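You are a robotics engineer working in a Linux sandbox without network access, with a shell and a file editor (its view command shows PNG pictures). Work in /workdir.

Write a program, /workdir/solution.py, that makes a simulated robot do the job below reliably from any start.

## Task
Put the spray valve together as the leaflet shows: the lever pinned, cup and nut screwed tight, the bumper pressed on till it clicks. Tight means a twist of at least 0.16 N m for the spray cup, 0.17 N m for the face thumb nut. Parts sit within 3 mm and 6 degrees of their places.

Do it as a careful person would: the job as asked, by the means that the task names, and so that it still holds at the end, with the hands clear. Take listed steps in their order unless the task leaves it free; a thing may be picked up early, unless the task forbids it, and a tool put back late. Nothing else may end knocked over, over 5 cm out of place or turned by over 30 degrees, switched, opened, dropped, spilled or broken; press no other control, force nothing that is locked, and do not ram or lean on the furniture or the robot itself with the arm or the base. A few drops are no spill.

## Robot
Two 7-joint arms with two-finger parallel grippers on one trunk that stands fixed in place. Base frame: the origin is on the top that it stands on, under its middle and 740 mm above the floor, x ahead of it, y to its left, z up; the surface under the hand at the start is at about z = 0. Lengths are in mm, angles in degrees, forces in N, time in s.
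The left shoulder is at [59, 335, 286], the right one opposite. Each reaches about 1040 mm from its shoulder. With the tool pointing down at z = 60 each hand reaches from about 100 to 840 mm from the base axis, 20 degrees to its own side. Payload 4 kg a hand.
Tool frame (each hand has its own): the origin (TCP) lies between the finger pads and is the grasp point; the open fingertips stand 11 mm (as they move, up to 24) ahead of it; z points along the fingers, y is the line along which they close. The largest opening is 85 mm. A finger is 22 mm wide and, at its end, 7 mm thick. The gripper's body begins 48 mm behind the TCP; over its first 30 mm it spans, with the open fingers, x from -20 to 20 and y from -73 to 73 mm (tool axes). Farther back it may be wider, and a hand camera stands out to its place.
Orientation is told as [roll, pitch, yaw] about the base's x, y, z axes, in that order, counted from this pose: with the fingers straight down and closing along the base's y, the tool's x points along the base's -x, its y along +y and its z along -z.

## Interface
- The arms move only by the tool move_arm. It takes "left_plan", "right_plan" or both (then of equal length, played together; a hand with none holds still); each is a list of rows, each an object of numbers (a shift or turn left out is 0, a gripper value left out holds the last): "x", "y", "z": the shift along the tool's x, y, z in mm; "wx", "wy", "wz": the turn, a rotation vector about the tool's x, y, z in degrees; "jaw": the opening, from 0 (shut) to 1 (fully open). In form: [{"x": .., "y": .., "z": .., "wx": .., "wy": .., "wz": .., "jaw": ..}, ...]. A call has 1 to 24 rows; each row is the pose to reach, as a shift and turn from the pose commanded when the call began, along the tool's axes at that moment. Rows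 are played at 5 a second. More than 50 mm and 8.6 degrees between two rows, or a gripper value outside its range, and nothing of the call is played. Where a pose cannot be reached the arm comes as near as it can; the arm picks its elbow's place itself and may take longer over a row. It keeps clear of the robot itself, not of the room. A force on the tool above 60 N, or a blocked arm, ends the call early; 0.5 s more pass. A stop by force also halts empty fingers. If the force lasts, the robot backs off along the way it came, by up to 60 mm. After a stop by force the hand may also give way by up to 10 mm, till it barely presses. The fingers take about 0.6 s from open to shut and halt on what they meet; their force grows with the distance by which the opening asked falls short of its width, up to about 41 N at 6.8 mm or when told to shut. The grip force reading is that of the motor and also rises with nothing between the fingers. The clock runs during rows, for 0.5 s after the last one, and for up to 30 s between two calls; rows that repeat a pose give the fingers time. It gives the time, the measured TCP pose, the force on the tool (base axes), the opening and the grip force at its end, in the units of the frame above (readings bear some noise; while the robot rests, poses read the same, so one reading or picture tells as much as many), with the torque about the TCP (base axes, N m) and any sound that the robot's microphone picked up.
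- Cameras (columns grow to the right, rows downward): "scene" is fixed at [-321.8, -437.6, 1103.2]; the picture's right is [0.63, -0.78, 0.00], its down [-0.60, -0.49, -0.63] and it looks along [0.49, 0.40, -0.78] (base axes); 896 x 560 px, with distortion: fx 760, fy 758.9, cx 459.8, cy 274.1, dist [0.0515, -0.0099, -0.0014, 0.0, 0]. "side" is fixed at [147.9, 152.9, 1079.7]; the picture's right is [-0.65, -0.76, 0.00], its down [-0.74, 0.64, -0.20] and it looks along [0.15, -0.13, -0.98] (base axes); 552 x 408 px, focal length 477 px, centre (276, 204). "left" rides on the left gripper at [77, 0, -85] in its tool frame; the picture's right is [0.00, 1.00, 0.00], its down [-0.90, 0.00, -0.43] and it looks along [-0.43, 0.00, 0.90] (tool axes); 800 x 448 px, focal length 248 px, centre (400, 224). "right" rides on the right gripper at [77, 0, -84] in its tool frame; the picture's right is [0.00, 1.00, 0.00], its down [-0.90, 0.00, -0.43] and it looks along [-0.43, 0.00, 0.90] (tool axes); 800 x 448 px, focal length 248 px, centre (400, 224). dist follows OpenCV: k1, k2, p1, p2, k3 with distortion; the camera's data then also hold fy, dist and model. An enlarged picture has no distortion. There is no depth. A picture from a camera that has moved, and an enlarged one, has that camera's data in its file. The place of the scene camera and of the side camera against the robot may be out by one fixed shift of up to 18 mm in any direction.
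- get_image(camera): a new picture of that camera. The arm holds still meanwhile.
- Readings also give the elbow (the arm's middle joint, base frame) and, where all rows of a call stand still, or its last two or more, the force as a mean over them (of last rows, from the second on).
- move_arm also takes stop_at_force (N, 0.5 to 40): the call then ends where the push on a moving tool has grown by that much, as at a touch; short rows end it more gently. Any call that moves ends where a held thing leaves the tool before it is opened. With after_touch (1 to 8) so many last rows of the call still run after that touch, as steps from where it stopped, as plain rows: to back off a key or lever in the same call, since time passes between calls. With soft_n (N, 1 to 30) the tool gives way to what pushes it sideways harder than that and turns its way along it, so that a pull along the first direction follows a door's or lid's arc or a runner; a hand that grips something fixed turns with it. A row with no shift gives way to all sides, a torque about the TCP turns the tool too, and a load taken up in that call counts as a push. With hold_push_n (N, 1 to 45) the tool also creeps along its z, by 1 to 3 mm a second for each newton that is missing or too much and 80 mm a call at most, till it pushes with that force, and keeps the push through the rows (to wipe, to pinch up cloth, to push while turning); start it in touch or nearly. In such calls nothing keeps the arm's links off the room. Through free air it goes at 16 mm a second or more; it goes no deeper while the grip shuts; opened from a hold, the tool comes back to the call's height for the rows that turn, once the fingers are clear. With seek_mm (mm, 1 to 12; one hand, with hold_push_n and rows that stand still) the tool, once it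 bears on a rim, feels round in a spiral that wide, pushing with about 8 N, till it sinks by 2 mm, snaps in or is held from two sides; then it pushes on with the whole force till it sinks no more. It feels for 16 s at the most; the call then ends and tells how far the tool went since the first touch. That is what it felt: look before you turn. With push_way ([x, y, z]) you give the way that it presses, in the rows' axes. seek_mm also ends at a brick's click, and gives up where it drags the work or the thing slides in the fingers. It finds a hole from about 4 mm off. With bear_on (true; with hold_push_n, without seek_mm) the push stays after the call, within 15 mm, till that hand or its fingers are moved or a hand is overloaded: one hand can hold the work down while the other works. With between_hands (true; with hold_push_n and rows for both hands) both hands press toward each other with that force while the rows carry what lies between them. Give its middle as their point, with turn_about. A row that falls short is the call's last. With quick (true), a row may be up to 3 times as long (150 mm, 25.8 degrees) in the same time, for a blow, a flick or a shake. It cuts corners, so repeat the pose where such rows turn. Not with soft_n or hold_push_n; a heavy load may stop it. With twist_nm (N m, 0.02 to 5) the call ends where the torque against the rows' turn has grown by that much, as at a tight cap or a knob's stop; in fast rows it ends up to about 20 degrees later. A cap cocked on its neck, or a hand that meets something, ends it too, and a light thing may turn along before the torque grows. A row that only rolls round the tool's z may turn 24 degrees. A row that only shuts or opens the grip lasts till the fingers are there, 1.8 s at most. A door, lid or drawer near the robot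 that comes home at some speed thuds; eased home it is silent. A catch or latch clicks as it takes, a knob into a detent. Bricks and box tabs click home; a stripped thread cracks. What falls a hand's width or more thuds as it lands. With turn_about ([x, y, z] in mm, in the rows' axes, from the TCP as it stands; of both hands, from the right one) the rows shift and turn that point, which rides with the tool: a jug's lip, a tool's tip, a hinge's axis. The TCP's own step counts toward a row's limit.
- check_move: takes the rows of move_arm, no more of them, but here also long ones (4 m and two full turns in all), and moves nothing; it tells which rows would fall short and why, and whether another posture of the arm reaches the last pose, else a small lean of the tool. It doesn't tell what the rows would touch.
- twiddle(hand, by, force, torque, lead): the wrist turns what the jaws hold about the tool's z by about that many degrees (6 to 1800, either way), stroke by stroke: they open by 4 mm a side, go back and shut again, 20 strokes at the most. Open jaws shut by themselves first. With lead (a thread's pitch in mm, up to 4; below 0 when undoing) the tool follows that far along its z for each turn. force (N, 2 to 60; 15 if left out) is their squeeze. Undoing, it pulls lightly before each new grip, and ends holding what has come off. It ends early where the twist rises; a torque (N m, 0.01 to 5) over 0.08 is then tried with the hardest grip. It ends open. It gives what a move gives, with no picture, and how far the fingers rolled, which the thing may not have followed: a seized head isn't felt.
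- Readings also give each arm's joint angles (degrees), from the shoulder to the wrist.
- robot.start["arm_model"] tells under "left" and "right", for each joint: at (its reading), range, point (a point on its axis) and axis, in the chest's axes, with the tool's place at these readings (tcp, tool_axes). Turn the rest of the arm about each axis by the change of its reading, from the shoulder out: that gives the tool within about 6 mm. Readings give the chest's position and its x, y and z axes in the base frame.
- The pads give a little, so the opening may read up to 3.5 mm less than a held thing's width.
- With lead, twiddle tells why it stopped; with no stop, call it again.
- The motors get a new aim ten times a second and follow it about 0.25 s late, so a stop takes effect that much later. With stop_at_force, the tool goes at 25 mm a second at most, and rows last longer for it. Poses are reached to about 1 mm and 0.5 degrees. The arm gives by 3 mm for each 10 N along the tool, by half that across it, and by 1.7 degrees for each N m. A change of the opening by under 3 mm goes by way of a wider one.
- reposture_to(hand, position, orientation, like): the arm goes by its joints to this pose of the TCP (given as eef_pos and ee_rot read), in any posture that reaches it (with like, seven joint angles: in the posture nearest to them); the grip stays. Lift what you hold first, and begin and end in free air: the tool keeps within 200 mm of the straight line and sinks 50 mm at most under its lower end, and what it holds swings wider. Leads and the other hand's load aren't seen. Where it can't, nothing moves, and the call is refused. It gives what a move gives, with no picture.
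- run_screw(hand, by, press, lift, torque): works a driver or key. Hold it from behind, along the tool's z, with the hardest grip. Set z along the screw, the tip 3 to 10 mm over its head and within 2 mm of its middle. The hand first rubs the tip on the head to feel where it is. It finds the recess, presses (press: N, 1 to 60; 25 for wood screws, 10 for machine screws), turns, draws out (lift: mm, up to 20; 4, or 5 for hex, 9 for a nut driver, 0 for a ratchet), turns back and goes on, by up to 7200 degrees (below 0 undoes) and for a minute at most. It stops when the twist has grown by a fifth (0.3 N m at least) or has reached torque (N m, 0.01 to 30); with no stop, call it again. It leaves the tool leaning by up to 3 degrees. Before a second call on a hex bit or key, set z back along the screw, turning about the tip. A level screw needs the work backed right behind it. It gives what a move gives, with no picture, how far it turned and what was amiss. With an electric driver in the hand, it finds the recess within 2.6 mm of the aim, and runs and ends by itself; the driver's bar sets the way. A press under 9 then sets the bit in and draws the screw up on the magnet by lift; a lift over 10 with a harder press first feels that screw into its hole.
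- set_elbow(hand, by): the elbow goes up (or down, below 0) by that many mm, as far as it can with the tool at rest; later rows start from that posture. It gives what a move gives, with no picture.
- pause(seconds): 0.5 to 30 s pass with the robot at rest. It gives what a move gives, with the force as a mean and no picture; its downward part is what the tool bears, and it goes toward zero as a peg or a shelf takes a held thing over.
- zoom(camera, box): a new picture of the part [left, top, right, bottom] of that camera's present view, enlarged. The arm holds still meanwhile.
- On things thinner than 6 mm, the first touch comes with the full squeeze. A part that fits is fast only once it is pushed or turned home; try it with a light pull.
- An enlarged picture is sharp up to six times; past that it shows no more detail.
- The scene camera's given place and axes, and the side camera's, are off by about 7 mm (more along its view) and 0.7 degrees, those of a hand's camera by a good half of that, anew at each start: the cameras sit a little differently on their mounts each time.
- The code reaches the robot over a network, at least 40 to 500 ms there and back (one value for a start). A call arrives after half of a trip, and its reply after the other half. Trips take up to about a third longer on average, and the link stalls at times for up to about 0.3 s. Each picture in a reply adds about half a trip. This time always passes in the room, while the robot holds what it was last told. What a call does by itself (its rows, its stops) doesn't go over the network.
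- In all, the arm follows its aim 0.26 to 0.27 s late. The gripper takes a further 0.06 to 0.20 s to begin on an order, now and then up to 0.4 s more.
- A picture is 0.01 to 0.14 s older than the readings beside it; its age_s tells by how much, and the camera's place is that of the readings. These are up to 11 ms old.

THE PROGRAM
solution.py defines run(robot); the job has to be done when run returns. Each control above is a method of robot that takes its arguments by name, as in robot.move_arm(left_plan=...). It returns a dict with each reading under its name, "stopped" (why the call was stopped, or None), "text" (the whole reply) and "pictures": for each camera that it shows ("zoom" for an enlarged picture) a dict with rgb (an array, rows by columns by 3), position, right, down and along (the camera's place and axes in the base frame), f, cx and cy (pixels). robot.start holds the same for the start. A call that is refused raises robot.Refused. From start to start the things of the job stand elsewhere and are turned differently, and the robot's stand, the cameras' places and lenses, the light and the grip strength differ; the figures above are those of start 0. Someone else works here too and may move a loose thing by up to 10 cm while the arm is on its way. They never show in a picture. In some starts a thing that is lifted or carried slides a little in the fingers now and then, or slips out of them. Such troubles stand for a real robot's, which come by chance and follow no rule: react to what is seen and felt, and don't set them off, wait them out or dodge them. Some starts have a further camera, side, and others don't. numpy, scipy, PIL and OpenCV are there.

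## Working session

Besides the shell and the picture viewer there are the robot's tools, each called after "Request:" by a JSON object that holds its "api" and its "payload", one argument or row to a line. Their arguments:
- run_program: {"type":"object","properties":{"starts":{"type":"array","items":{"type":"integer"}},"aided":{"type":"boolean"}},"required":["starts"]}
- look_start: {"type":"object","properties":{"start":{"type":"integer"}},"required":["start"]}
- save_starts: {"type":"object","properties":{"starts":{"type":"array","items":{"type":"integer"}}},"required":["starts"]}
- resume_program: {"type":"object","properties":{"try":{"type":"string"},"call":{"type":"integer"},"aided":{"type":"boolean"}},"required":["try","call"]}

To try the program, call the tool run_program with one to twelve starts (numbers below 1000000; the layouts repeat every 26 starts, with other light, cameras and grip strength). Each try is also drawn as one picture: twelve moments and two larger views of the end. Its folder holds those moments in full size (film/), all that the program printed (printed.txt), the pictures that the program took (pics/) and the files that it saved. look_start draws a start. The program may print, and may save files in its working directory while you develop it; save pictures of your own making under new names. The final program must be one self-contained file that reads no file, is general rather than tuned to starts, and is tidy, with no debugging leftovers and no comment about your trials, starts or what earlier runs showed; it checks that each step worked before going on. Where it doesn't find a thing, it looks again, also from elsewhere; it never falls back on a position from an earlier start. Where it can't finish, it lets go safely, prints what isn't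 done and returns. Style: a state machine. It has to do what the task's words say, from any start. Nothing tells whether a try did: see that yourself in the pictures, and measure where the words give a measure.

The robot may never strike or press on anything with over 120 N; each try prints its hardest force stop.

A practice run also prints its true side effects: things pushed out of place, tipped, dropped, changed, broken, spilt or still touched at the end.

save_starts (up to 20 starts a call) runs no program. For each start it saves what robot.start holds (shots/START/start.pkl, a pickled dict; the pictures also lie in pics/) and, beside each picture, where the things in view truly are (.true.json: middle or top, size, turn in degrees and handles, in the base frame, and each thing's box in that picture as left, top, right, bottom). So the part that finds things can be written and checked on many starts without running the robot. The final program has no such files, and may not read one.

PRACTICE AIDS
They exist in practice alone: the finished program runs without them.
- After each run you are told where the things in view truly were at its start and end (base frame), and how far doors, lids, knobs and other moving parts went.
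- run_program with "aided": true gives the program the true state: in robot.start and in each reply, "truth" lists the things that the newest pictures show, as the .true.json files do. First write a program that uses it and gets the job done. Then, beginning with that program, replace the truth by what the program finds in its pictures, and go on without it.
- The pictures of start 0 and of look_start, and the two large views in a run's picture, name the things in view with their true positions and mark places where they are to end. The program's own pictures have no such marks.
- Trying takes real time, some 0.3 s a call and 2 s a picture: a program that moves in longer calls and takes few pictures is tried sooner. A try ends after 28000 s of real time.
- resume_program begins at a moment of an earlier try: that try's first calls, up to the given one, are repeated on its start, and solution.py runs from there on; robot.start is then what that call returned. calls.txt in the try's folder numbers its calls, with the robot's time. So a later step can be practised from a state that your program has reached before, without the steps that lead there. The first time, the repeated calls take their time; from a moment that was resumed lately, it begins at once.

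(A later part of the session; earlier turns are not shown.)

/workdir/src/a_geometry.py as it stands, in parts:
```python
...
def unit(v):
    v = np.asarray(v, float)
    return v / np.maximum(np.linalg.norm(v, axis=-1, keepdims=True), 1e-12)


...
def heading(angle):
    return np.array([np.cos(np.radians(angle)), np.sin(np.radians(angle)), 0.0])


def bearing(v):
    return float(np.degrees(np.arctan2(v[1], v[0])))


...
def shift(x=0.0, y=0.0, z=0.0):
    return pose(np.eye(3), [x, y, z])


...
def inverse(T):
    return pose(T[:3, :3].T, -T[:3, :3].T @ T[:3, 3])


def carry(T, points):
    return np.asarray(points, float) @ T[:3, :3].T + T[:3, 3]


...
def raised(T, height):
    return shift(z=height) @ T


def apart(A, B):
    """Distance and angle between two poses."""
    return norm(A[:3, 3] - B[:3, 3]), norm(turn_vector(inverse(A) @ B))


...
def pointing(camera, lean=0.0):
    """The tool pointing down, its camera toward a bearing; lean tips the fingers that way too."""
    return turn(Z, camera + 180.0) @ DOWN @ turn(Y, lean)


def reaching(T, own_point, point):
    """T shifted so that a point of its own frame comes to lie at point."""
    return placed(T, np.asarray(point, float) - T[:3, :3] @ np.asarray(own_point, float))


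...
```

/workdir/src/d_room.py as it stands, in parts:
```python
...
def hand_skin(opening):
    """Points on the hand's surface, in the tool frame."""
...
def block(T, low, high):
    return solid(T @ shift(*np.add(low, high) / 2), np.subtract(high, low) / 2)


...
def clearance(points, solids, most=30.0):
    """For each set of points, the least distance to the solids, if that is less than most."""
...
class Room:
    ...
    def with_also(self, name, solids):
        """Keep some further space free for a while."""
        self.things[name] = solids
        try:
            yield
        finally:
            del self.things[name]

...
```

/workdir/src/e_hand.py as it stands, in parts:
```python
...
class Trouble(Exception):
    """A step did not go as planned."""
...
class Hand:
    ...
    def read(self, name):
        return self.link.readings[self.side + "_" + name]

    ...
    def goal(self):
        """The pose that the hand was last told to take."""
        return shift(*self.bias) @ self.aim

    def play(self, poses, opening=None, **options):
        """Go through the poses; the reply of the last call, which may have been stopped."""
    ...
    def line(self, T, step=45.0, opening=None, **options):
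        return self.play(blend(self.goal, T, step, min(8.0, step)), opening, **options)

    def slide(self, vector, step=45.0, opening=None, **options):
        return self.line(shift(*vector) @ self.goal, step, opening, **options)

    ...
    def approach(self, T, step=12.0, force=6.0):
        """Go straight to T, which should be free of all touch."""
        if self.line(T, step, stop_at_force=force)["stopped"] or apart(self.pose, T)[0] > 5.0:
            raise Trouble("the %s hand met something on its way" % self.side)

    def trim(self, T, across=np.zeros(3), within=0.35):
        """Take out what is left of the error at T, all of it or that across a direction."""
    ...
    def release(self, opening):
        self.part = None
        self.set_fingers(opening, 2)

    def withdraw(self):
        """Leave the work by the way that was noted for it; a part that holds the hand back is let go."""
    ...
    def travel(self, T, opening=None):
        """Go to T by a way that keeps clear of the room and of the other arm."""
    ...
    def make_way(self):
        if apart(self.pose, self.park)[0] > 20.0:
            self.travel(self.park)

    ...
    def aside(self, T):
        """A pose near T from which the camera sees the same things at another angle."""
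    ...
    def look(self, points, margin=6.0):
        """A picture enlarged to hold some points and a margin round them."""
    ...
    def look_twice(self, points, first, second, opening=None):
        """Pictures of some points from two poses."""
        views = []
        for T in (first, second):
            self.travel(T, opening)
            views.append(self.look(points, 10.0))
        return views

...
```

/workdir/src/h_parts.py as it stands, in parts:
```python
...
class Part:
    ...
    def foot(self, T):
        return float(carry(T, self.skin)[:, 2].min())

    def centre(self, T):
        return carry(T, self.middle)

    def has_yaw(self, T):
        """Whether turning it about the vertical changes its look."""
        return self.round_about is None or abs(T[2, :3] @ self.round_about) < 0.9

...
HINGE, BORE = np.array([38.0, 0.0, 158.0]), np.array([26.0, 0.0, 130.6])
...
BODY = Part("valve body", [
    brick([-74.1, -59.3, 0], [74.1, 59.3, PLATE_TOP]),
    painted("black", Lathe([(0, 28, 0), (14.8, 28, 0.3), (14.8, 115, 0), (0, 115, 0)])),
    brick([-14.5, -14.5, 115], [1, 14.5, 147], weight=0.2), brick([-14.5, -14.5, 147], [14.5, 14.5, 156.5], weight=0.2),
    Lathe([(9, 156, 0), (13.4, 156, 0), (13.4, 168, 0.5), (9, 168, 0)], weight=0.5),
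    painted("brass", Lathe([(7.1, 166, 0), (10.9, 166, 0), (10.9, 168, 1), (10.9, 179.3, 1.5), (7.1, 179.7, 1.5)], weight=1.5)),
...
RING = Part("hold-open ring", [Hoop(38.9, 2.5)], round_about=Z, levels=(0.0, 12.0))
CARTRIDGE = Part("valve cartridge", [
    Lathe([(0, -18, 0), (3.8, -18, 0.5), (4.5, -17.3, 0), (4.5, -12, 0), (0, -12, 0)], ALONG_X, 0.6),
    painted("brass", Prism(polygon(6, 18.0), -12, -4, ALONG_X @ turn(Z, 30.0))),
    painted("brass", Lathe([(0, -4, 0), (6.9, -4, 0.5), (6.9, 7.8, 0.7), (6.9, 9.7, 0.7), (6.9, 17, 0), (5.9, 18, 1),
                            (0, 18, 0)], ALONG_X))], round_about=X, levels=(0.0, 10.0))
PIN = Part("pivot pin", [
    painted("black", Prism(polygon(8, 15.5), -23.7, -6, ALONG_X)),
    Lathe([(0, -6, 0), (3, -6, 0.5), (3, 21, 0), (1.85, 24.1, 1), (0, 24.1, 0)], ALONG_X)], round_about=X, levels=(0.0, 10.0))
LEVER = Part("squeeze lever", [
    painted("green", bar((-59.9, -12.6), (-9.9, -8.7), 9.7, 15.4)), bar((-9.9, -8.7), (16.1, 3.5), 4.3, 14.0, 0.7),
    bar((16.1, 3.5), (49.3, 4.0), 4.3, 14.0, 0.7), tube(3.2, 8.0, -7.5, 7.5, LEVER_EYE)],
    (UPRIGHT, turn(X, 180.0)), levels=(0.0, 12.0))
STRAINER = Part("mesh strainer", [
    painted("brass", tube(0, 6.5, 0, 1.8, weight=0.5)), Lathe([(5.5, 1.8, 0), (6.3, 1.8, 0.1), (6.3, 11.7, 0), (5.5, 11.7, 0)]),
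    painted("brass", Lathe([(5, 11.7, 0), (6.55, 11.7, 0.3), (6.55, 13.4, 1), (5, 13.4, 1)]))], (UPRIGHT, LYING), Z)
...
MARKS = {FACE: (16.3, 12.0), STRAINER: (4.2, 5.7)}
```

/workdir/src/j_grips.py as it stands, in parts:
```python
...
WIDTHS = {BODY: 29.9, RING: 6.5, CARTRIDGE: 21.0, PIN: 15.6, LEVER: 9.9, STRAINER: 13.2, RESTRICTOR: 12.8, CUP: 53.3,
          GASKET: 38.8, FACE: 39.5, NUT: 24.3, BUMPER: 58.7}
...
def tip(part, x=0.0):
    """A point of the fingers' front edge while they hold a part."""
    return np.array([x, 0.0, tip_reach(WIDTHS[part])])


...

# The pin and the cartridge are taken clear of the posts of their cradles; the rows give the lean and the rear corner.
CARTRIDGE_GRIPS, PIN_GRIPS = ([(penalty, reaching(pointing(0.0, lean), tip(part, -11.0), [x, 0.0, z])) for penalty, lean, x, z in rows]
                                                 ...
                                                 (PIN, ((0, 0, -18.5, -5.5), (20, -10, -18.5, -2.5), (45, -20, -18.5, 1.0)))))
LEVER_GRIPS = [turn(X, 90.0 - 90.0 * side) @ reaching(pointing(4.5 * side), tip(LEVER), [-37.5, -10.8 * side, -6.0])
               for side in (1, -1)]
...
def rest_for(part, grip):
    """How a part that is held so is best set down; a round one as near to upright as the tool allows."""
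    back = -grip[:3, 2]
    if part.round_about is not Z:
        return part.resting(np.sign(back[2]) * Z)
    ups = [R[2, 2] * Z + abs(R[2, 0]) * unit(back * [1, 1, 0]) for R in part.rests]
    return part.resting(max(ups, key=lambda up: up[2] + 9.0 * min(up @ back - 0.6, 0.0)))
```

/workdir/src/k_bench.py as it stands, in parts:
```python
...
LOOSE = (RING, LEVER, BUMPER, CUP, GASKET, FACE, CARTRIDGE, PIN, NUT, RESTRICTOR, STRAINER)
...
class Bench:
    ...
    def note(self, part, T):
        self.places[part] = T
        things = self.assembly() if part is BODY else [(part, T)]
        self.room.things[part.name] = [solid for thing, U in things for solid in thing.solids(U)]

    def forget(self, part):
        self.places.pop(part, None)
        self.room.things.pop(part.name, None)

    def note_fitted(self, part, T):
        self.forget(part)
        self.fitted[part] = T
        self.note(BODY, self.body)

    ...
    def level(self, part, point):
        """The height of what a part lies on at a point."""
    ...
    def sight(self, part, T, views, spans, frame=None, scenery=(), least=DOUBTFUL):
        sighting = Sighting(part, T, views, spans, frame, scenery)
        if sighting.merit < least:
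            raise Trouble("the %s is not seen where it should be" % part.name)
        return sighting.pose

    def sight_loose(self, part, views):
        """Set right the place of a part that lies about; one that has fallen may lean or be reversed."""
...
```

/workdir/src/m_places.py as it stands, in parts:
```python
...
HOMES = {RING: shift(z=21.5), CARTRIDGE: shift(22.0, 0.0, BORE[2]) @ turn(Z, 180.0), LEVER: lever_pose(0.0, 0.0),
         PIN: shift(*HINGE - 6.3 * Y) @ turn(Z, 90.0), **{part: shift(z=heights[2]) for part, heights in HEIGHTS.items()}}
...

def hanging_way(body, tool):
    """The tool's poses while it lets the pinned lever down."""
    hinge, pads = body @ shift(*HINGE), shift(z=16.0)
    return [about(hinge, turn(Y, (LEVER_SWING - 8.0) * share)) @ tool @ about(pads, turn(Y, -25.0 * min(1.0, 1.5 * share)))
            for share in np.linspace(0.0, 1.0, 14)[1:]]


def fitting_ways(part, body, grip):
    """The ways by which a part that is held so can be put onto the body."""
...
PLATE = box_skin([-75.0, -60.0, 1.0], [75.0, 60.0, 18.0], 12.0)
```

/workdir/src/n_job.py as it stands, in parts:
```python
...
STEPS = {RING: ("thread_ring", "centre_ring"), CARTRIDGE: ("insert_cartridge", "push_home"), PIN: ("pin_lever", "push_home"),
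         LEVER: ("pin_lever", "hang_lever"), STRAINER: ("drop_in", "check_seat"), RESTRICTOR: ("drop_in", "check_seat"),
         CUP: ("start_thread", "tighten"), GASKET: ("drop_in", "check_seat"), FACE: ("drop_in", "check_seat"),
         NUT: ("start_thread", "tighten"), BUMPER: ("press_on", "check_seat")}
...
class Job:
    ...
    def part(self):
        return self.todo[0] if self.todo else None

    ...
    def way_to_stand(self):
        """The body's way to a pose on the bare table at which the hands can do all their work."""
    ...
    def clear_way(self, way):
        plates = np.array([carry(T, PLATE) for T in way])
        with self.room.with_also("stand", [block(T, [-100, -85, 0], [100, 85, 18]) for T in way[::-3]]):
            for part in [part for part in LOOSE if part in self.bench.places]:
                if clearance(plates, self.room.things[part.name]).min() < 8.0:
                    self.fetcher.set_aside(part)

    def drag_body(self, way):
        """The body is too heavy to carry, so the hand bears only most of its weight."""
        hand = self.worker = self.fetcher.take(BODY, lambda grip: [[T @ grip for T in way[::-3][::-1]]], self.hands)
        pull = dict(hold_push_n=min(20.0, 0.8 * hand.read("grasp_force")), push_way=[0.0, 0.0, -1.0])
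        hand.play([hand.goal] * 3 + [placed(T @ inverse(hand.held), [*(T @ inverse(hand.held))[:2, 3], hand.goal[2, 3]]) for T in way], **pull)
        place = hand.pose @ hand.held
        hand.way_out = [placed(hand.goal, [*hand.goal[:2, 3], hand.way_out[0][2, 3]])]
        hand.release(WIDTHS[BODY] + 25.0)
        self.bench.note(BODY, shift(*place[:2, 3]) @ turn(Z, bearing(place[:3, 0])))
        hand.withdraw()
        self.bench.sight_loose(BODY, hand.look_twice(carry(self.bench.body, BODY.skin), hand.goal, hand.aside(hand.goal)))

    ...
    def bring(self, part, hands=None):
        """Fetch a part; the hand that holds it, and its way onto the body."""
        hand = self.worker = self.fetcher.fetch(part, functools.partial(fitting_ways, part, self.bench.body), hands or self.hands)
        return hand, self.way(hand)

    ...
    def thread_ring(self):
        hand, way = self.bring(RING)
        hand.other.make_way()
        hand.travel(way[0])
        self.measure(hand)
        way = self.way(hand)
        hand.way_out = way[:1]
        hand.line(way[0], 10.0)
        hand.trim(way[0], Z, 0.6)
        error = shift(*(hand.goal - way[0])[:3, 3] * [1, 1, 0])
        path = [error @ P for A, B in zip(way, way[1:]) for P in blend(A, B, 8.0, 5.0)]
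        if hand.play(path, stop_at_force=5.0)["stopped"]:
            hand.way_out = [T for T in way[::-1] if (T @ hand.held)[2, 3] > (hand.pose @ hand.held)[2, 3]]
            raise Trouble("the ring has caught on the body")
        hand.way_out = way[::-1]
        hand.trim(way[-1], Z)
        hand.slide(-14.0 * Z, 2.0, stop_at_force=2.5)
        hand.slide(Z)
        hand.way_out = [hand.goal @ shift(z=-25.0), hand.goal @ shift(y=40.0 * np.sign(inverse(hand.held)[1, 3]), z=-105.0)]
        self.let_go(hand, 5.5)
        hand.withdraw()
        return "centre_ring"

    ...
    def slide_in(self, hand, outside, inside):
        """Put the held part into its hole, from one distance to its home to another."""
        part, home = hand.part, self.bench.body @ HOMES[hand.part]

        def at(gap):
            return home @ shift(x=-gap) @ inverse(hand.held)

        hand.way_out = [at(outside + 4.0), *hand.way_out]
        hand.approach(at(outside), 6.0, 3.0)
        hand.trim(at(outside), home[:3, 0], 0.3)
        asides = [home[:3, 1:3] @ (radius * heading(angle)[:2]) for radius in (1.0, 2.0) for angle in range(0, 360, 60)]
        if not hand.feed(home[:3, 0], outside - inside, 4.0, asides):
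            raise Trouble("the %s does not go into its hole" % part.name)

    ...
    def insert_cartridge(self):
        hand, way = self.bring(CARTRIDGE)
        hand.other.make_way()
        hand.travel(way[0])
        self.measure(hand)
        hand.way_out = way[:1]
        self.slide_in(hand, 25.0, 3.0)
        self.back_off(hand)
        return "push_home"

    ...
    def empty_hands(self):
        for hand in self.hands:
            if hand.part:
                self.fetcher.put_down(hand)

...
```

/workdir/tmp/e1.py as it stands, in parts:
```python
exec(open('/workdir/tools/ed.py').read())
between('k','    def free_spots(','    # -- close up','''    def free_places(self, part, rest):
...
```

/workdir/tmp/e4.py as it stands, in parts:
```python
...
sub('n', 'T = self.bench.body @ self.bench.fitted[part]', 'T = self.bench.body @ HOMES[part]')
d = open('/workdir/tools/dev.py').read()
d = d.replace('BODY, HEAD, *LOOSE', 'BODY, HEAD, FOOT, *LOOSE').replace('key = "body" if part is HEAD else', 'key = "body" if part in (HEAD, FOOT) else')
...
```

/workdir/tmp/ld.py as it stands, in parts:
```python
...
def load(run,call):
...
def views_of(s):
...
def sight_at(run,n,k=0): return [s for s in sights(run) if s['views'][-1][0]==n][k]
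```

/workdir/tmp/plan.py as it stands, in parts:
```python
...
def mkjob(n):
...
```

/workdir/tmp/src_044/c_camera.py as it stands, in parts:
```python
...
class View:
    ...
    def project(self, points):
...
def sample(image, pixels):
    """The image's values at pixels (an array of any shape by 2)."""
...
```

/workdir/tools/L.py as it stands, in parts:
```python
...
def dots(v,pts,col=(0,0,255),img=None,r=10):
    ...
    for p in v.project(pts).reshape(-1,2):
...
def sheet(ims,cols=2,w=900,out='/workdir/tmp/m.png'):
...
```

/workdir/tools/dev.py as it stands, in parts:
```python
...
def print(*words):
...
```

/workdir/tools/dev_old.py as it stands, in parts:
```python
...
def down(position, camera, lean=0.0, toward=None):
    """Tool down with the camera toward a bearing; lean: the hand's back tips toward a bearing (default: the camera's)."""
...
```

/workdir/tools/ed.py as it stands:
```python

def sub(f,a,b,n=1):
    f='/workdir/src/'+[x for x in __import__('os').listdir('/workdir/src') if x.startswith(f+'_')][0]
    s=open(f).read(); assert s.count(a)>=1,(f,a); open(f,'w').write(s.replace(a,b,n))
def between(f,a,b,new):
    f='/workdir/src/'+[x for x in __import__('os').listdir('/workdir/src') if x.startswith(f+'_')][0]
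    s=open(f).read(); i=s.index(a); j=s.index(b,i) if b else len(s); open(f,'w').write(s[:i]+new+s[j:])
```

```bash
cd /workdir; cat tools/dev.py; cat tools/L.py | head -60
```

```text
# ---- development aids (not part of the final program)
import time as _time, pickle as _pickle, os as _os, json as _json
np.set_printoptions(suppress=True, precision=2, linewidth=220)
TRUTH, _count, _job = {}, [0], [None]
_plain_call = Link.call
_say = print


def print(*words):
    line = " ".join(map(str, words))
    with open("log.txt", "a") as f:
        f.write(line + "\n")
    if line.startswith(("Not done", "The spray")):
        _say(line[:60])


_ALL = {p.name: p for p in (LEAFLET, TRAY, BODY, HEAD, FOOT, *LOOSE)}


def _note_truth(reply):
    for t in reply.get("truth") or []:
        TRUTH[t["name"].split()[-1]] = dict(t, at=_count[0])


def _f(v, d=1):
    return "[" + ",".join("%.*f" % (d, x) for x in v) + "]"


def _logged_call(self, name, **arguments):
    t0 = _time.time()
    _count[0] += 1
    try:
        reply = _plain_call(self, name, **arguments)
    except self.robot.Refused as e:
        print("#%d %s REFUSED %s %s" % (_count[0], name, " ".join(_f(arguments[k], 0) for k in ("position", "orientation", "like") if k in arguments), str(e)[:200]))
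        _count[0] -= 1
        raise
    _note_truth(reply)
    side = arguments.get("hand") or arguments.get("camera") or ("left" if "left_plan" in arguments else "right")
    opts = " ".join("%s=%s" % (k[:9], _f(v) if isinstance(v, list) else v) for k, v in arguments.items() if not k.endswith("_plan") and k not in ("hand", "camera", "like", "box", "position", "orientation"))
    if name == "check_move":
        print("#%d check %s" % (_count[0], reply["text"][:400].replace("\n", " | ")))
    elif name in ("get_image", "zoom"):
        print("#%d %s %s" % (_count[0], name, side))
    else:
        r = self.readings
        n = len(arguments.get(side + "_plan", []))
        print("#%d %s %s%s %s p=%s r=%s F=%s w=%.1f q=%s t=%.0f (%.0fs)%s" % (
            _count[0], name.replace("move_arm", "mv").replace("reposture_to", "rp"), side[0], n or "", opts, _f(r[side + "_eef_pos"]), _f(r[side + "_ee_rot"], 0), _f(r[side + "_contact_force"]),
            r[side + "_gripper_width"], _f(r[side + "_joint angles"], 0), r["time_s"], _time.time() - t0,
            " STOP: %s" % reply["stopped"].split("; the commanded")[0][:150] if reply["stopped"] else ""))
        known = ("time_s", "left_", "right_", "chest", "left joints", "right joints", "truth", "stops so far", "stopped")
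        extra = [l for l in reply["text"].split("\n") if l.strip() and not l.startswith(known)]
        if extra: print("    TEXT:", " | ".join(extra)[:400])
    return reply


Link.call = _logged_call
_plain_sighting = Sighting.__init__
_plain_zoom = Hand.zoom


def _zoom(self, box):
    view = _plain_zoom(self, box)
    view.number, view.side = _count[0], self.side
    return view


Hand.zoom = _zoom


def _sighting(self, part, T, views, spans, frame=None, scenery=(), *more, **named):
    t0 = _time.process_time()
    _plain_sighting(self, part, T, views, spans, frame, scenery, *more, **named)
    key = "body" if part in (HEAD, FOOT) else part.name.split()[-1]
    t = TRUTH.get(key)
    note = ""
    if t and t["at"] >= views[0].number:
        c = self.pose[:3, 3] + 90 * Z if key == "body" else part.centre(self.pose)
        note = " err=%s tilt=%s" % (_f(c - t["centre"]), t["tilt"])
        if key == "body": note += " dyaw=%.1f" % wrap(bearing(self.pose[:3, 0]) - t["yaw"])
    d = inverse(T) @ self.pose
    print("  SEE %s %s sp=%s sup=%.2f merit=%.2f moved=%s/%s%s (%.1fs)" % (key, [v.number for v in views], _f(spans, 0), self.support, self.merit, _f(part.centre(self.pose) - part.centre(T)), _f(turn_vector(d)), note, _time.process_time() - t0))
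    with open("sights.pkl", "ab") as f:
        _pickle.dump(dict(part=part.name, start=T, pose=self.pose, spans=spans, frame=frame, merit=self.merit, truth=t,
                          views=[(v.number, v.side, v.pose, v.opening) for v in views],
                          scenery=[(next((p.name for p in _ALL.values() if p.shape is s), "finger"), U) for s, U in scenery]), f)


Sighting.__init__ = _sighting
_plain_find = Bench.find_part


def _find_part(self, survey, part, known):
    merit, T = _plain_find(self, survey, part, known)
    t = TRUTH.get(part.name.split()[-1])
    if merit < 0.35 or t and T is not None and norm(part.centre(T)[:2] - t["centre"][:2]) > 4:
        print("  FIND %s %.2f %s truth %s" % (part.name, merit, None if T is None else _f(part.centre(T), 0), t and (t["centre"], t["tilt"])))
    return merit, T


Bench.find_part = _find_part
_plain_plan = Fetcher.plan


def _plan(self, part, *a):
    t0 = _time.process_time()
    p = _plain_plan(self, part, *a)
    print("  PLAN %s %s cost=%.0f cam=%.0f open=%.0f tcp=%s (%.1fs)" % (part.name, p.hand.side, p.cost, bearing((p.place @ p.grip)[:3, 0]), p.opening, _f((p.place @ p.grip)[:3, 3]), _time.process_time() - t0))
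    return p


Fetcher.plan = _plan
_plain_enter = Job.enter


def _enter(self, state):
    if state != "choose":
        b = self.bench
        name = lambda p: p and p.name
        _pickle.dump(dict(state=state, part=name(self.part), todo=[p.name for p in self.todo], cradles={p.name: v for p, v in b.cradles.items()}, fallen=[name(p) for p in b.fallen], sounds=self.link.sounds, worker=self.worker.side, holder=self.holder and self.holder.side,
                          hands=[(h.correction, h.bias, h.aim, name(h.part), h.held, h.width, h.way_out) for h in self.hands],
                          fixtures=[(p.name, T) for p, T in b.fixtures], places={p.name: T for p, T in b.places.items()},
                          fitted={p.name: T for p, T in b.fitted.items()}, things=self.room.things,
                          start=_START[0], count=_count[0]), open("state_%d.pkl" % _count[0], "wb"))
        line = ""
        if "body" in TRUTH and b.fitted:
            t = TRUTH["body"]
            B = shift(*t["centre"][:2]) @ turn(Z, t["yaw"])
            line = " ".join("%s%s/%d" % (k[:4], _f(carry(inverse(B), TRUTH[k]["centre"]), 0), TRUTH[k]["tilt"]) for k in [p.name.split()[-1] for p in b.fitted][-2:] if k in TRUTH)
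        print("STATE %s %s call=%d t=%.0f real=%.0f %s" % (state, name(self.part), _count[0], self.link.readings["time_s"], _time.time() - _T0[0], line))
    if _STOP[0] and _STOP[0](self, state):
        return "end"
    return _plain_enter(self, state)


Job.enter = _enter
_START, _T0, _STOP = [None], [0.0], [None]


def run(robot):
    _T0[0] = _time.time()
    conf = _json.load(open("/workdir/tmp/conf.json"))
    if conf.get("stop"):
        _STOP[0] = eval("lambda job, state: " + conf["stop"])
    if "arm_model" in robot.start and robot.start["time_s"] < 1.0:
        _START[0] = {"arm_model": robot.start["arm_model"], "chest position": robot.start["chest position"]}
        _note_truth(robot.start)
        return Job(robot).run()
    s = _pickle.load(open(conf["resume"], "rb"))
    _START[0], _count[0] = s["start"], s["count"]
    robot.start = {**robot.start, **s["start"], "pictures": _pickle.load(open("/workdir/shots/0/start.pkl", "rb"))["pictures"]}
    job = Job(robot)
    hand = {h.side: h for h in job.hands}
    job.worker, job.holder = hand[s["worker"]], hand.get(s["holder"])
    job.todo = [_ALL[n] for n in s["todo"]] if "todo" in s else [p for p in job.todo[:-1] if p.name not in s["done"]] + [RING]
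    job.bench.cradles, job.bench.fallen = {_ALL[n]: v for n, v in s.get("cradles", {}).items()}, {_ALL.get(n) for n in s.get("fallen", [])}
    job.link.sounds = s.get("sounds", [])
    for h, row in zip(job.hands, s["hands"]):
        h.correction, h.bias, h.aim, name, h.held, h.width, h.way_out = row
        h.part = _ALL.get(name)
    b = job.bench
    b.fixtures = [(_ALL[n], T) for n, T in s["fixtures"]]
    b.places, b.fitted = ({_ALL[n]: T for n, T in s[k].items()} for k in ("places", "fitted"))
    job.room.things = s["things"]
    job.run(conf.get("state") or s["state"])
import glob,pickle,json,sys,os
sys.path.insert(0,'/workdir/tools')
exec(''.join(open(f).read() for f in sorted(glob.glob('/workdir/src/[a-z]_*.py')))+open('/workdir/tools/dev_old.py').read())
from montage import montage
_d=pickle.load(open('/workdir/shots/0/start.pkl','rb'))
LK={h:Linkage(_d['arm_model'][h],np.array(_d['chest position']),h) for h in('left','right')}
def he(v): return placed(turn(np.array(v[3:])),v[:3])
def loadview(f,corr=np.eye(4)):
    d=json.load(open(f[:-4]+'.json')); d['rgb']=cv2.imread(f)[...,::-1]; v=View(d,corr); v.tool=v.given@inverse(MOUNT); v.file=f; return v
def dots(v,pts,col=(0,0,255),img=None,r=10):
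    im=v.rgb[...,::-1].copy() if img is None else img
    for p in v.project(pts).reshape(-1,2):
        if np.all(np.abs(p)<5000): cv2.circle(im,tuple((p*16).round().astype(int).tolist()),r,col,-1,cv2.LINE_AA,4)
    return im
def overlay(shape,T,v,scenery=(),col=(0,0,255),img=None,spacing=None,r=14):
    p=contour(shape,T,v,spacing or 7/scale_at(v,T[:3,3]),[*scenery,*fingers_in(v)])[0]
    return dots(v,carry(T,p),col,img,r)
def sheet(ims,cols=2,w=900,out='/workdir/tmp/m.png'):
    ims=[cv2.resize(i,(w,int(w*0.56)),interpolation=cv2.INTER_AREA) for i in ims]
    while len(ims)%cols: ims.append(np.zeros_like(ims[0]))
    cv2.imwrite(out,np.vstack([np.hstack(ims[i:i+cols]) for i in range(0,len(ims),cols)]))
def V(run,n,side,opening=None,kind='zoom'):
    v=loadview(glob.glob('/workdir/runs/%03d_*/pics/%03d_%s.png'%(run,n,kind))[0],he(HE0[side])); v.opening=opening; return v
def tune(make,p0,jobs,names=None,steps=(0.6,0.4,0.25,0.2,0.15),prior=1.0):
    """jobs: list of (views, pose function of p, scenery); make(p)->shape. Least squares on all of p."""
    p=np.array(p0,float)
    E={id(v):Edges(v.rgb,1.2) for vs,_,_ in jobs for v in vs}
    for slack in steps:
        A,Ob,Me,W=[],[],[],[]
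        shapes=[make(p+0.02*e) for e in np.eye(len(p))]; sh=make(p)
        for vs,pf,sc in jobs:
            T=pf(p)
            for v in vs:
                s=scale_at(v,T[:3,3]); 
                pts,d,w,idx=contour(sh,T,v,4/s,[*sc,*fingers_in(v)])
                if len(pts)<3: continue
                px,n=normals_of(v,carry(T,pts),d@T[:3,:3].T); s=np.median([scale_at(v,q) for q in carry(T,pts)[::5]])
                J=[]
                for k,sk in enumerate(shapes):
                    Tk=pf(p+0.02*np.eye(len(p))[k]); rows=[]
                    for piece in sk:
                        for st,_ in piece.edges(carry(piece.inverse@inverse(Tk),v.eye),0.15):
                            rows.append(np.hstack([carry(piece.pose,st[:,:3]),st[:,3:]@piece.pose[:3,:3].T]))
                    q=np.zeros_like(pts)
                    for e in np.unique(idx):
                        m=idx==e; R=rows[min(e,len(rows)-1)]
                        j=((pts[m][:,None]-R[:,:3])**2).sum(2).argmin(1); a=R[j,:3]; t=R[j,3:]
                        q[m]=a+t*((pts[m]-a)*t).sum(1,keepdims=True)
                    J.append(q if k<0 else ((v.project(carry(Tk,q))-px)*n).sum(1)/0.02/s)
                o,me=E[id(v)].across(px,n,30)
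                A.append(np.array(J).T); Ob.append(o/s); Me.append(me); W.append(w)
        A,Ob,Me,W=map(np.concatenate,(A,Ob,Me,W)); st=np.zeros(len(p)); ea=np.arange(len(A))
        for _ in range(8):
            pl=Me*np.exp(-0.5*((Ob-(A@st)[:,None])/slack)**2); b=pl.argmax(1); w=pl[ea,b]*W
            st=np.linalg.solve(A.T@(A*w[:,None])+prior*np.eye(len(p)),A.T@(w*Ob[ea,b])-prior*(p-p0))
        p+=st
    print('support %.2f'%(w.sum()/W.sum()),' '.join('%s=%.2f'%(n,x) for n,x in zip(names or range(len(p)),p)))
    return p
class Fake:
    class Refused(Exception): pass
```

```bash
cd /workdir; python - <<'EOF'
import json,glob
names={}
for n in range(13):
    for f in glob.glob('/workdir/shots/%d/pics/*.true.json'%n):
        t=json.load(open(f))
        rows=t if isinstance(t,list) else t.get('things',t)
        for r in rows:
            nm=r.get('name'); m=r.get('centre') or r.get('top')
            if not any(k in nm for k in ('valve','ring','lever','pin','strainer','restrictor','gasket','face','cup','nut','bumper','tray')) or 'leaflet' in nm:
                names.setdefault(n,set()).add((nm[-12:],tuple(round(v) for v in m)))
for n in names: print(n,sorted(names[n]))
EOF
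ls tools tmp/*.py | tr '\n' ' '
```

```text
0 [('alve leaflet', (672, 149, 133))]
1 [('alve leaflet', (625, -90, 133))]
2 [('alve leaflet', (573, 47, 133))]
3 [('alve leaflet', (672, 120, 133))]
4 [('alve leaflet', (625, 110, 133))]
5 [('alve leaflet', (675, -40, 133))]
6 [('alve leaflet', (625, 110, 133))]
7 [('alve leaflet', (625, -40, 133))]
8 [('alve leaflet', (675, -40, 133))]
9 [('alve leaflet', (675, 10, 133))]
10 [('alve leaflet', (604, 192, 133))]
11 [('alve leaflet', (675, 60, 133))]
12 [('alve leaflet', (675, 160, 133))]
tmp/bodies.py tmp/c.py tmp/c2.py tmp/crad.py tmp/d.py tmp/e.py tmp/e1.py tmp/e2.py tmp/e3.py tmp/e4.py tmp/exp.py tmp/k.py tmp/lay.py tmp/ld.py tmp/lf.py tmp/lf2.py tmp/plan.py tmp/q1.py tmp/q2.py tmp/q3.py tmp/q4.py tmp/q5.py tmp/q6.py tmp/q7.py tmp/rim.py tmp/s.py tmp/s2.py tmp/stand.py tmp/t.py tmp/t1.py tmp/t2.py tmp/tb.py tmp/tp.py tmp/tp2.py tmp/why.py tmp/why2.py  tools: L.py ba.py dev.py dev_old.py ed.py geo.py gripmodel.py gripmodel2.py gripmodel3.py last.sh lg.sh lib0.py lint.py mk.sh montage.py pr.sh st.py st.sh 
```

```bash
cd /workdir; cp -r src tmp/src_048; python tmp/e1.py; cat > src/l_fetching.py <<'EOF'


# ---------------------------------------------------------------- fetching
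# A way is a list of tool poses. A use is a function: for a hand and its grip it gives the cost and the way of what is to be done.

Plan = collections.namedtuple("Plan", "cost hand place grip opening")
NO_WAY = (np.inf, None)


class NoGrip(Trouble):
    """A part cannot be taken as it lies."""


def cheapest(rows):
    return min([NO_WAY, *rows], key=lambda row: row[0])


def hover(part, place, tool):
    """The tool raised till its fingers are well above a part."""
    return raised(tool, carry(place, part.skin)[:, 2].max() - carry(tool, tip(part))[2] + 32.0)


def remembered(use):
    """A use that is worked out only once for grips that are turned alike."""
    known = {}

    def recall(hand, grip):
        key = hand, grip[:3, :3].round(2).tobytes()
        if key not in known:
            known[key] = use(hand, grip)
        return known[key]

    return recall


class Fetcher:
    """Takes parts up with grips that suit their use, and sets them down."""

    def __init__(self, bench):
        self.bench, self.room, self.hands = bench, bench.room, bench.hands
        self.tried = []

    def best_way(self, hand, part, ways):
        """The cost and the poses of the way that suits a hand best."""
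        solids = self.room.solids((BODY.name, part.name, "stand")) + hand.other.solids(parked=True)
        return cheapest((hand.cost(way, WIDTHS[part], solids), way) for way in ways)

    def fitting(self, part, hands):
        """The use of putting a part onto the body, by one of the hands."""
        return lambda hand, grip: self.best_way(hand, part, fitting_ways(part, self.bench.body, grip)) if hand in hands else NO_WAY

    def setting(self, part, hands):
        """The use of setting a part down, if that can be where one of the hands can then take it for fitting."""
        fitting, stages = remembered(self.fitting(part, hands)), {}

        def stage_cost(place):
            cost = self.plan(part, place, working_grips, fitting, 2.0).cost
            return cost if cost < np.inf else 500.0 + self.plan(part, place, moving_grips, None, 2.0).cost

        def stages_for(rest):
            for places in self.bench.free_places(part, rest):
                yield from zip(map(stage_cost, places) if part.has_yaw(rest) else [*map(stage_cost, places[:1])] * len(places), places)

        def use(hand, grip):
            rest, best = rest_for(part, grip), NO_WAY
            if rest.round(1).tobytes() not in stages:
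                stages[rest.round(1).tobytes()] = sorted(stages_for(rest), key=lambda row: row[0])
            solids = above_floor(self.room.solids((part.name,))) + hand.other.solids(parked=True)
            for cost, place in stages[rest.round(1).tobytes()]:
                if cost < best[0]:
                    way = [hover(part, place, place @ grip), place @ grip]
                    best = cheapest([best, (cost + hand.cost(way, WIDTHS[part] + 14.0, solids, 5.0, fingers=True), way)])
            return best

        return use

    def plan(self, part, T, grips, use, least_room, hands=None):
        """The cheapest of the grips that leave the fingers enough room; one that has been tried in vain costs more."""
        solids = self.room.solids((part.name, "stand", part.name + " cradle" if part.round_about is X else ""))
        best, reaches = Plan(np.inf, *[None] * 4), {}
        for penalty, place, grip, opening in sorted(grips(part, T), key=lambda row: row[0]):
            if penalty >= best.cost:
                break
            tool, skin = place @ grip, np.vstack([hand_skin(opening), hand_skin(WIDTHS[part])])
            tips = carry(tool, skin[skin[:, 2] > -60.0])
            room, room_above = clearance(np.array([tips, tips + 4.0 * Z]), solids, 6.0)
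            penalty += 6.0 * (6.0 - room_above) + 150.0 * np.clip(1.0 - room, 0.0, 1.0)
            penalty += 60.0 * sum(np.dot(apart(tool, other), [1.0, 0.5]) < 12.0 for other in self.tried)
            for hand in (hands or self.hands) if room >= least_room and penalty < best.cost else ():
                cost, reach = penalty + (use(hand, grip)[0] if use else 0.0), (hand, tool[:3, :3].round(2).tobytes(), opening)
                if cost < best.cost and reach not in reaches:
                    reaches[reach] = hand.cost([hover(part, place, tool), tool], opening, solids + hand.other.solids(parked=True))
                if cost + reaches.get(reach, np.inf) < best.cost:
                    best = Plan(cost + reaches[reach], hand, place, grip, opening)
        return best

    def choose_grip(self, part, grips, use, least_room, hands):
        if part not in self.bench.places:
            raise Trouble("the %s has not been found" % part.name)
        plan = self.plan(part, self.bench.places[part], grips, use, least_room, hands)
        if plan.hand is None:
            raise NoGrip("no grip suits the %s as it lies" % part.name)
        return plan

    def take(self, part, use, hands, grips=working_grips):
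        """Shut one of the hands on a part."""
        use = use and remembered(use)
        _, hand, place, grip, opening = self.choose_grip(part, grips, use, -1.5, hands)
        hand.other.make_way()
        above = hover(part, place, place @ grip)
        self.bench.sight_loose(part, hand.look_twice(carry(place, part.skin), hand.aside(above), above, opening))
        _, hand, place, grip, opening = self.choose_grip(part, grips, use, 0.0, [hand])
        tool, above = place @ grip, hover(part, place, place @ grip)
        self.tried.append(tool)
        hand.travel(above, opening)
        hand.way_out = [above]
        hand.approach(raised(tool, 8.0), 5.0, 4.0)
        hand.trim(raised(tool, 8.0), Z, 0.6)
        flat_ring = part is RING and carry(grip, tip(part, -11.0))[2] > -2.0
        hand.slide(((tool - hand.pose)[2, 3] - 3.0 * flat_ring) * Z, 1.5, stop_at_force=4.0 - flat_ring)
        if (hand.pose - tool)[2, 3] > 2.5:
            raise Trouble("the fingers have met something at the %s" % part.name)
        self.bench.sight(part, place, [hand.look(carry(place, part.skin))], [1.5, 1.5, 0, 0, 0, 0], least=0.1)
        hand.grip(part, shift(*(inverse(hand.pose) @ tool)[:3, 3] * [1, 0, 1]) @ inverse(grip))
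        self.tried.pop()
        self.bench.forget(part)
        return hand

    def lift(self, part, use, hands, grips=working_grips):
        hand = self.take(part, use, hands, grips)
        hand.withdraw()
        return hand

    def fetch(self, part, hands):
        """The hand that then holds the part for fitting; where no grip will do at once, the part is first moved to a better place."""
        fitting = self.fitting(part, hands)
        for hand in self.hands:
            if hand.part is part and fitting(hand, inverse(hand.held))[1]:
                return hand
            if hand.part is part or hand.part and hand in hands:
                self.put_down(hand, self.setting(hand.part, hands if hand.part is part else self.hands))
        for _ in range(2):
            try:
                return self.lift(part, fitting, hands)
            except NoGrip:
                self.set_aside(part, hands)
        return self.lift(part, fitting, hands)

    def set_aside(self, part, users):
        setting = self.setting(part, users)
        self.put_down(self.lift(part, setting, [hand for hand in self.hands if not hand.part], moving_grips), setting)

    def put_down(self, hand, setting):
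        """Lower what the hand holds till the table bears it, and let go."""
        part, (_, way) = hand.part, setting(hand, inverse(hand.held))
        if way is None:
            raise Trouble("there is no place to set the %s down" % part.name)
        hand.other.make_way()
        hand.travel(way[0])
        hand.way_out = way[:1]
        if not hand.line(raised(way[1], 8.0), 4.0, stop_at_force=2.5)["stopped"]:
            hand.line(raised(way[1], -3.0), 1.5, stop_at_force=2.5)
        place = hand.pose @ hand.held
        hand.release(WIDTHS[part] + 14.0)
        self.bench.note(part, raised(place, self.bench.level(part, place[:3, 3]) - part.foot(place)))
        hand.withdraw()
EOF
cat > tmp/e2.py <<'EOF'
exec(open('/workdir/tools/ed.py').read())
sub('n','self.fetcher.set_aside(part)','self.fetcher.set_aside(part, self.hands)')
sub('n','''        hand = self.worker = self.fetcher.take(BODY, lambda grip: [[T @ grip for T in way[::-3][::-1]]], self.hands)
''','''        def dragging(hand, grip):
            return self.fetcher.best_way(hand, BODY, [[T @ grip for T in way[::-3][::-1]]])

        hand = self.worker = self.fetcher.take(BODY, dragging, self.hands)
''')
sub('n','self.fetcher.fetch(part, functools.partial(fitting_ways, part, self.bench.body), hands or self.hands)','self.fetcher.fetch(part, hands or self.hands)')
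sub('n','self.fetcher.put_down(hand)','self.fetcher.put_down(hand, self.fetcher.setting(hand.part, self.hands))')
sub('n','''        if hand.play(path, stop_at_force=5.0)["stopped"]:''','''        if hand.play(path, stop_at_force=5.0)["stopped"] and (hand.pose @ hand.held)[2, 3] > 42.0:''')
sub('j','''    ups = [R[2, 2] * Z + abs(R[2, 0]) * unit(back * [1, 1, 0]) for R in part.rests]
''','''    ups = [R[2, 2] * Z + abs(R[2, 0]) * unit(back * [1, 1, 0]) for R in part.rests] + [-Z] * (part in MARKS)
''')
EOF
python tmp/e2.py
python - <<'EOF'
s=open('/workdir/tools/dev.py').read()
s=s.replace('_plain_plan = Fetcher.plan','_plain_plan = Fetcher.choose_grip').replace('Fetcher.plan = _plan','Fetcher.choose_grip = _plan')
open('/workdir/tools/dev.py','w').write(s)
EOF
grep -n "Fetcher\|plan" tools/dev_old.py | head; cat tmp/plan.py | head -60
```

```text
29:    side = arguments.get("hand") or arguments.get("camera") or ("left" if "left_plan" in arguments else "right")
30:    opts = {k: v for k, v in arguments.items() if not k.endswith("_plan") and k not in ("hand", "camera", "like", "box", "position", "orientation")}
39:        n = len(arguments.get(side + "_plan", []))
import sys; sys.path.insert(0,'/workdir/tools')
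from L import *
import time
def mkjob(n):
    rb=Fake(); rb.start=pickle.load(open('/workdir/shots/%d/start.pkl'%n,'rb'))
    job=Job(rb); tr={}
    for f in glob.glob('/workdir/shots/%d/pics/*.true.json'%n):
        for t in json.load(open(f))['things']:
            k=t['name'].split()[-1]
            if k=='tray': k='trayL' if t['size'][2]>15 else 'trayR'
            tr[k]=t
    if 'trayL' not in tr: tr['trayL']=dict(tr['trayR'],centre=[tr['ring']['centre'][0]-30,tr['ring']['centre'][1]-60,0],yaw=tr['pin']['yaw'])
    b=job.bench
    for k,t in tr.items():
        T=true_pose(k,t); p=PARTS[k]
        if p in (LEAFLET,TRAY):
            T=placed(T,T[:3,3]*[1,1,0]); b.fixtures.append((p,T)); job.room.things[k]=(leaflet_solids if p is LEAFLET else tray_solids)(T)
        else: b.note(p,T)
    for p,T in b.places.items(): b.note_cradle(p,T)
    return job
if __name__=='__main__':
  for n in map(int,sys.argv[1:]):
    job=mkjob(n); b=job.bench; t0=time.time()
    way=job.way_to_stand(); goal=way[-1] if way else b.body
    s='%d stand (%d,%d,%d) %.1fs '%(n,goal[0,3],goal[1,3],bearing(goal[:3,0]),time.time()-t0)
    s+=str([p.name for p in LOOSE if clearance(carry(goal,PLATE),job.room.things[p.name])<12])
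    solids=job.room.solids(("table",BODY.name))
    b.note(BODY,goal)
    for p in ORDER:
        t0=time.time()
        ways=functools.partial(carrying_ways,b.body,goal,solids=solids) if p is BODY else functools.partial(fitting_ways,p,b.body)
        hands=[job.hands[1]] if p is LEVER else [job.hands[0]] if p is PIN else job.hands
        try:
            pl=job.fetcher.plan(p,working_grips,ways,hands,1.0)
            s+=' %s:%s%.0f/%.0fs'%(p.name.split()[-1][:4],pl.hand.side[0],pl.cost,time.time()-t0)+('(%.0f)'%angle_between((pl.place@pl.grip)[:3,2],-Z) if pl.cost>=50 else '')
            if p is BODY:
                w=job.fetcher.best_way(pl.hand,BODY,ways(pl.grip))[1]; s+='(lift %.0f)'%(w[0][2,3]-150)
        except NoGrip:
            s+=' %s:NONE/%.0fs'%(p.name.split()[-1][:4],time.time()-t0); t0=time.time()
            try:
                T=b.places[p]; pl=job.fetcher.plan(p,moving_grips,lambda g:job.fetcher.setting_ways(p,T,g),job.hands,1.0)
                s+='>%s%.0f,lean%.0f/%.0fs'%(pl.hand.side[0],pl.cost,angle_between((pl.place@pl.grip)[:3,2],-Z),time.time()-t0)
            except NoGrip: s+='>STUCK/%.0fs'%(time.time()-t0)
        if p is BODY: b.note(BODY,goal)
        else: b.note_fitted(p,HOMES[p])
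    print(s,flush=True)
```

```bash
cd /workdir; cat > tmp/e2.py <<'EOF'
exec(open('/workdir/tools/ed.py').read())
sub('l','''            solids = above_floor(self.room.solids((part.name,))) + hand.other.solids(parked=True)
            for cost, place in stages[rest.round(1).tobytes()]:
                if cost < best[0]:
                    way = [hover(part, place, place @ grip), place @ grip]
                    best = cheapest([best, (cost + hand.cost(way, WIDTHS[part] + 14.0, solids, 5.0, fingers=True), way)])
''','''            solids, opening = self.room.solids((part.name,)) + hand.other.solids(parked=True), WIDTHS[part] + 14.0
            for cost, place in stages[rest.round(1).tobytes()]:
                way = [hover(part, place, place @ grip), place @ grip]
                if cost < best[0] and clearance(carry(way[1], hand_skin(opening)), above_floor(solids)) > 5.0:
                    best = cheapest([best, (cost + hand.cost(way, opening, solids), way)])
''')
EOF
python tmp/e2.py
cat > tmp/plan2.py <<'EOF'
import sys; sys.path.insert(0,'/workdir/tools')
from L import *
import time
src=open('/workdir/tmp/plan.py').read(); exec(src[src.index('def mkjob'):src.index("if __name__")])
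def sim_aside(job,p,users):
    f,b=job.fetcher,job.bench; t0=time.time()
    setting=f.setting(p,users)
    pl=f.plan(p,b.places[p],moving_grips,remembered(setting),1.0)
    if pl.hand is None: return '>STUCK'
    c,way=setting(pl.hand,pl.grip); T=way[1]@inverse(pl.grip); b.note(p,T)
    return '>%s%.0f(%d,%d,%d|%d)/%.0fs'%(pl.hand.side[0],pl.cost,*T[:3,3],bearing(T[:3,0]),time.time()-t0)
if __name__=='__main__':
  for n in map(int,sys.argv[1:]):
    job=mkjob(n); b=job.bench; f=job.fetcher; t0=time.time()
    way=job.way_to_stand(); goal=way[-1] if way else b.body
    s='%d stand (%d,%d,%d) %.0fs'%(n,goal[0,3],goal[1,3],bearing(goal[:3,0]),time.time()-t0)
    if way:
        plates = np.array([carry(T, PLATE) for T in way])
        with job.room.with_also("stand", [block(T, [-100, -85, 0], [100, 85, 18]) for T in way[::-3]]):
            for p in LOOSE:
                if clearance(plates, job.room.things[p.name]).min() < 8.0: s+=' clear '+p.name.split()[-1]+sim_aside(job,p,job.hands)
    b.note(BODY,goal)
    for p in STEPS:
        hands=[job.hands[1]] if p is LEVER else [job.hands[0]] if p is PIN else job.hands
        s+=' '+p.name.split()[-1][:4]+':'
        for k in range(3):
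            t0=time.time()
            pl=f.plan(p,b.places[p],working_grips,remembered(f.fitting(p,hands)),0.0,hands)
            if pl.hand: s+='%s%.0f'%(pl.hand.side[0],pl.cost)+('/%.0fs'%(time.time()-t0) if time.time()-t0>3 else ''); break
            s+='NONE'+sim_aside(job,p,hands)
        b.note_fitted(p,HOMES[p])
    print(s,flush=True)
EOF
cd tmp; (python plan2.py 0 1 2 3 4 5 6 > p1.txt 2>&1 &  python plan2.py 7 8 9 10 11 12 > p2.txt 2>&1; wait); cat p1.txt p2.txt
```

```text
0 stand (340,160,0) 4s ring:l11 cart:l64 pin:l73 leve:r67 stra:l9 rest:l8 cup:l16 gask:l12 face:l11 nut:r20 bump:l9
1 stand (260,-60,0) 8s ring:r43 cart:l10 pin:l115 leve:NONE>l170(349,149,11|90)/6sr116 stra:l61 rest:r42 cup:r10 gask:r34 face:l10 nut:r39 bump:l8
2 stand (220,140,0) 6s ring:l43 cart:NONE>r528(335,75,9|-120)/14sl118 pin:l172 leve:r207 stra:NONE>l211(410,90,0|-120)/19sr9 rest:r15 cup:r22 gask:l19 face:r10 nut:r44 bump:r11
3 stand (396,88,0) 6s ring:l15 cart:r118 pin:l79 leve:r87 stra:r16 rest:r17 cup:r12 gask:l15 face:l16 nut:l19 bump:l11
4 stand (300,200,0) 5s ring:l11 cart:l97 pin:l118 leve:r87 stra:NONE>r80(380,60,0|150)/11sl11 rest:r11 cup:l62 gask:l17 face:l29 nut:r11 bump:l10
5 stand (360,-20,0) 4s ring:l21 cart:l21 pin:l112 leve:r81 stra:r12 rest:l193/4s cup:NONE>l90(500,-120,0|180)/16sl10 gask:r21 face:l8 nut:l13 bump:r13
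6 stand (280,80,0) 4s ring:l25 cart:r32 pin:l149 leve:r161 stra:l10 rest:r113/5s cup:l70 gask:l15 face:r9 nut:r10 bump:l11
7 stand (280,-20,0) 7s ring:l78 cart:NONE>r516(470,-120,9|59)/17sl161 pin:l134 leve:NONE>l114(425,-284,11|-59)/6sr71 stra:r14 rest:r13 cup:r17 gask:r42 face:l17 nut:r129/3s bump:r12
8 stand (360,20,0) 15s clear bumper>l17(470,210,4|180)/8s ring:l13 cart:l16 pin:l95 leve:r103 stra:r16 rest:l6 cup:l12 gask:r15 face:r8 nut:r10 bump:l6
9 stand (300,60,0) 4s ring:l20 cart:l55 pin:NONE>l135(410,-90,7|180)/8sl73 leve:r107 stra:l9 rest:l66 cup:r10 gask:r21 face:l10 nut:l12 bump:l13
10 stand (360,60,0) 7s ring:l14 cart:r55 pin:l122 leve:r91 stra:r39 rest:r14 cup:l15 gask:l11 face:l33 nut:r13 bump:l11
11 stand (360,60,0) 3s ring:l14 cart:l19 pin:l91 leve:r74 stra:r92 rest:r10 cup:l16 gask:l11 face:r8 nut:r8 bump:l7
12 stand (400,180,0) 5s ring:l26 cart:NONE>l560(455,60,9|29)/19sl182 pin:l56 leve:r84 stra:r17 rest:r17 cup:l28 gask:l10 face:l10 nut:r14 bump:r18
```

```bash
cd /workdir; cat > tmp/e2.py <<'EOF'
exec(open('/workdir/tools/ed.py').read())
between('j','# The pin and the cartridge are taken','LEVER_GRIPS =','''def end_grips(part, *rows):
    """Grips on a long part's back end; the rows give the penalty, the lean and the place of the fingers' rear corner."""
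    return [(penalty, reaching(pointing(0.0, lean), tip(part, -11.0), [x, 0.0, z])) for penalty, lean, x, z in rows]


# The pin and the cartridge are taken clear of the posts of their cradles, or of the table.
CARTRIDGE_GRIPS = end_grips(CARTRIDGE, (0, 35, -22.3, -12.3), (40, 28, -25.0, -11.3), (30, 45, -16.5, -11.0),
                            (70, 35, -17.0, -6.8), (70, 45, -13.5, -6.8))
PIN_GRIPS = end_grips(PIN, (0, 0, -18.5, -5.5), (20, -10, -18.5, -2.5), (45, -20, -18.5, 1.0))
''')
sub('m','''def hanging_way(''','''def least_gap(grip):
    """How far from home a cartridge that is held so has to be let go, lest the fingers meet the hinge's ears."""
    gaps = np.arange(3.0, 12.6, 0.5)
    return next((gap for gap in gaps if abs(carry(inverse(HOMES[CARTRIDGE] @ shift(x=-gap) @ grip), HINGE)[0]) > 19.3), gaps[-1])


def hanging_way(''')
sub('n','self.slide_in(hand, 25.0, 3.0)','self.slide_in(hand, 25.0, least_gap(inverse(hand.held)))')
sub('n','outside - inside, 4.0, asides)','outside - inside, min(4.0, 14.0 - inside), asides)')
EOF
python tmp/e2.py; cd tmp; cat > q.py <<'EOF'
exec(open('ld.py').read())
print([least_gap(g) for _,g in CARTRIDGE_GRIPS])
s=sight_at('048_start4',297); vs=views_of(s); T=s['pose']
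ims=[]
for v in vs:
    facing = unit(v.eye - STRAINER.centre(T)) @ T[:3, 2]
    circles = [carry(T, [radius * heading(a) + (facing > 0) * STRAINER.high[2] * Z for a in range(0, 360, 4)]) for radius in MARKS[STRAINER]]
    print(facing,[np.percentile(sample(v.rgb.max(2), v.project(c)), 25) for c in circles])
    ims.append(dots(v,np.vstack(circles)[::3]))
s=sight_at('048_start4',284); vs=views_of(s); T=s['pose']
for v in vs:
    facing = unit(v.eye - STRAINER.centre(T)) @ T[:3, 2]
    circles = [carry(T, [radius * heading(a) + (facing > 0) * STRAINER.high[2] * Z for a in range(0, 360, 4)]) for radius in MARKS[STRAINER]]
    print(facing,[np.percentile(sample(v.rgb.max(2), v.project(c)), 25) for c in circles])
    ims.append(dots(v,np.vstack(circles)[::3]))
sheet(ims,2,700)
EOF
python q.py; python plan2.py 2 7 12
```

```text
[np.float64(3.0), np.float64(5.0), np.float64(4.0), np.float64(12.5), np.float64(11.5)]
0.8145491878238568 [np.float64(164.0), np.float64(160.0)]
0.5090011966399182 [np.float64(35.0), np.float64(36.25)]
0.9978212080180542 [np.float64(76.5), np.float64(168.0)]
0.8877736453007936 [np.float64(37.25), np.float64(111.25)]
2 stand (220,140,0) 7s ring:l43 cart:NONE>r107(290,0,9|180)/18sr83 pin:l172 leve:r207 stra:NONE>l211(410,90,0|-120)/18sr9 rest:r15 cup:r22 gask:l19 face:r10 nut:r44 bump:r11
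7 stand (280,-20,0) 8s ring:l78 cart:NONE>r97(320,165,13|119)/15sl82 pin:l134 leve:NONE>l114(425,-284,11|-59)/6sr71 stra:r14 rest:r13 cup:r17 gask:r42 face:l17 nut:r129 bump:r12
12 stand (400,180,0) 6s ring:l26 cart:NONE>l163(455,60,9|-120)/12sl86 pin:l56 leve:r84 stra:r17 rest:r17 cup:l28 gask:l10 face:l10 nut:r14 bump:r18
```

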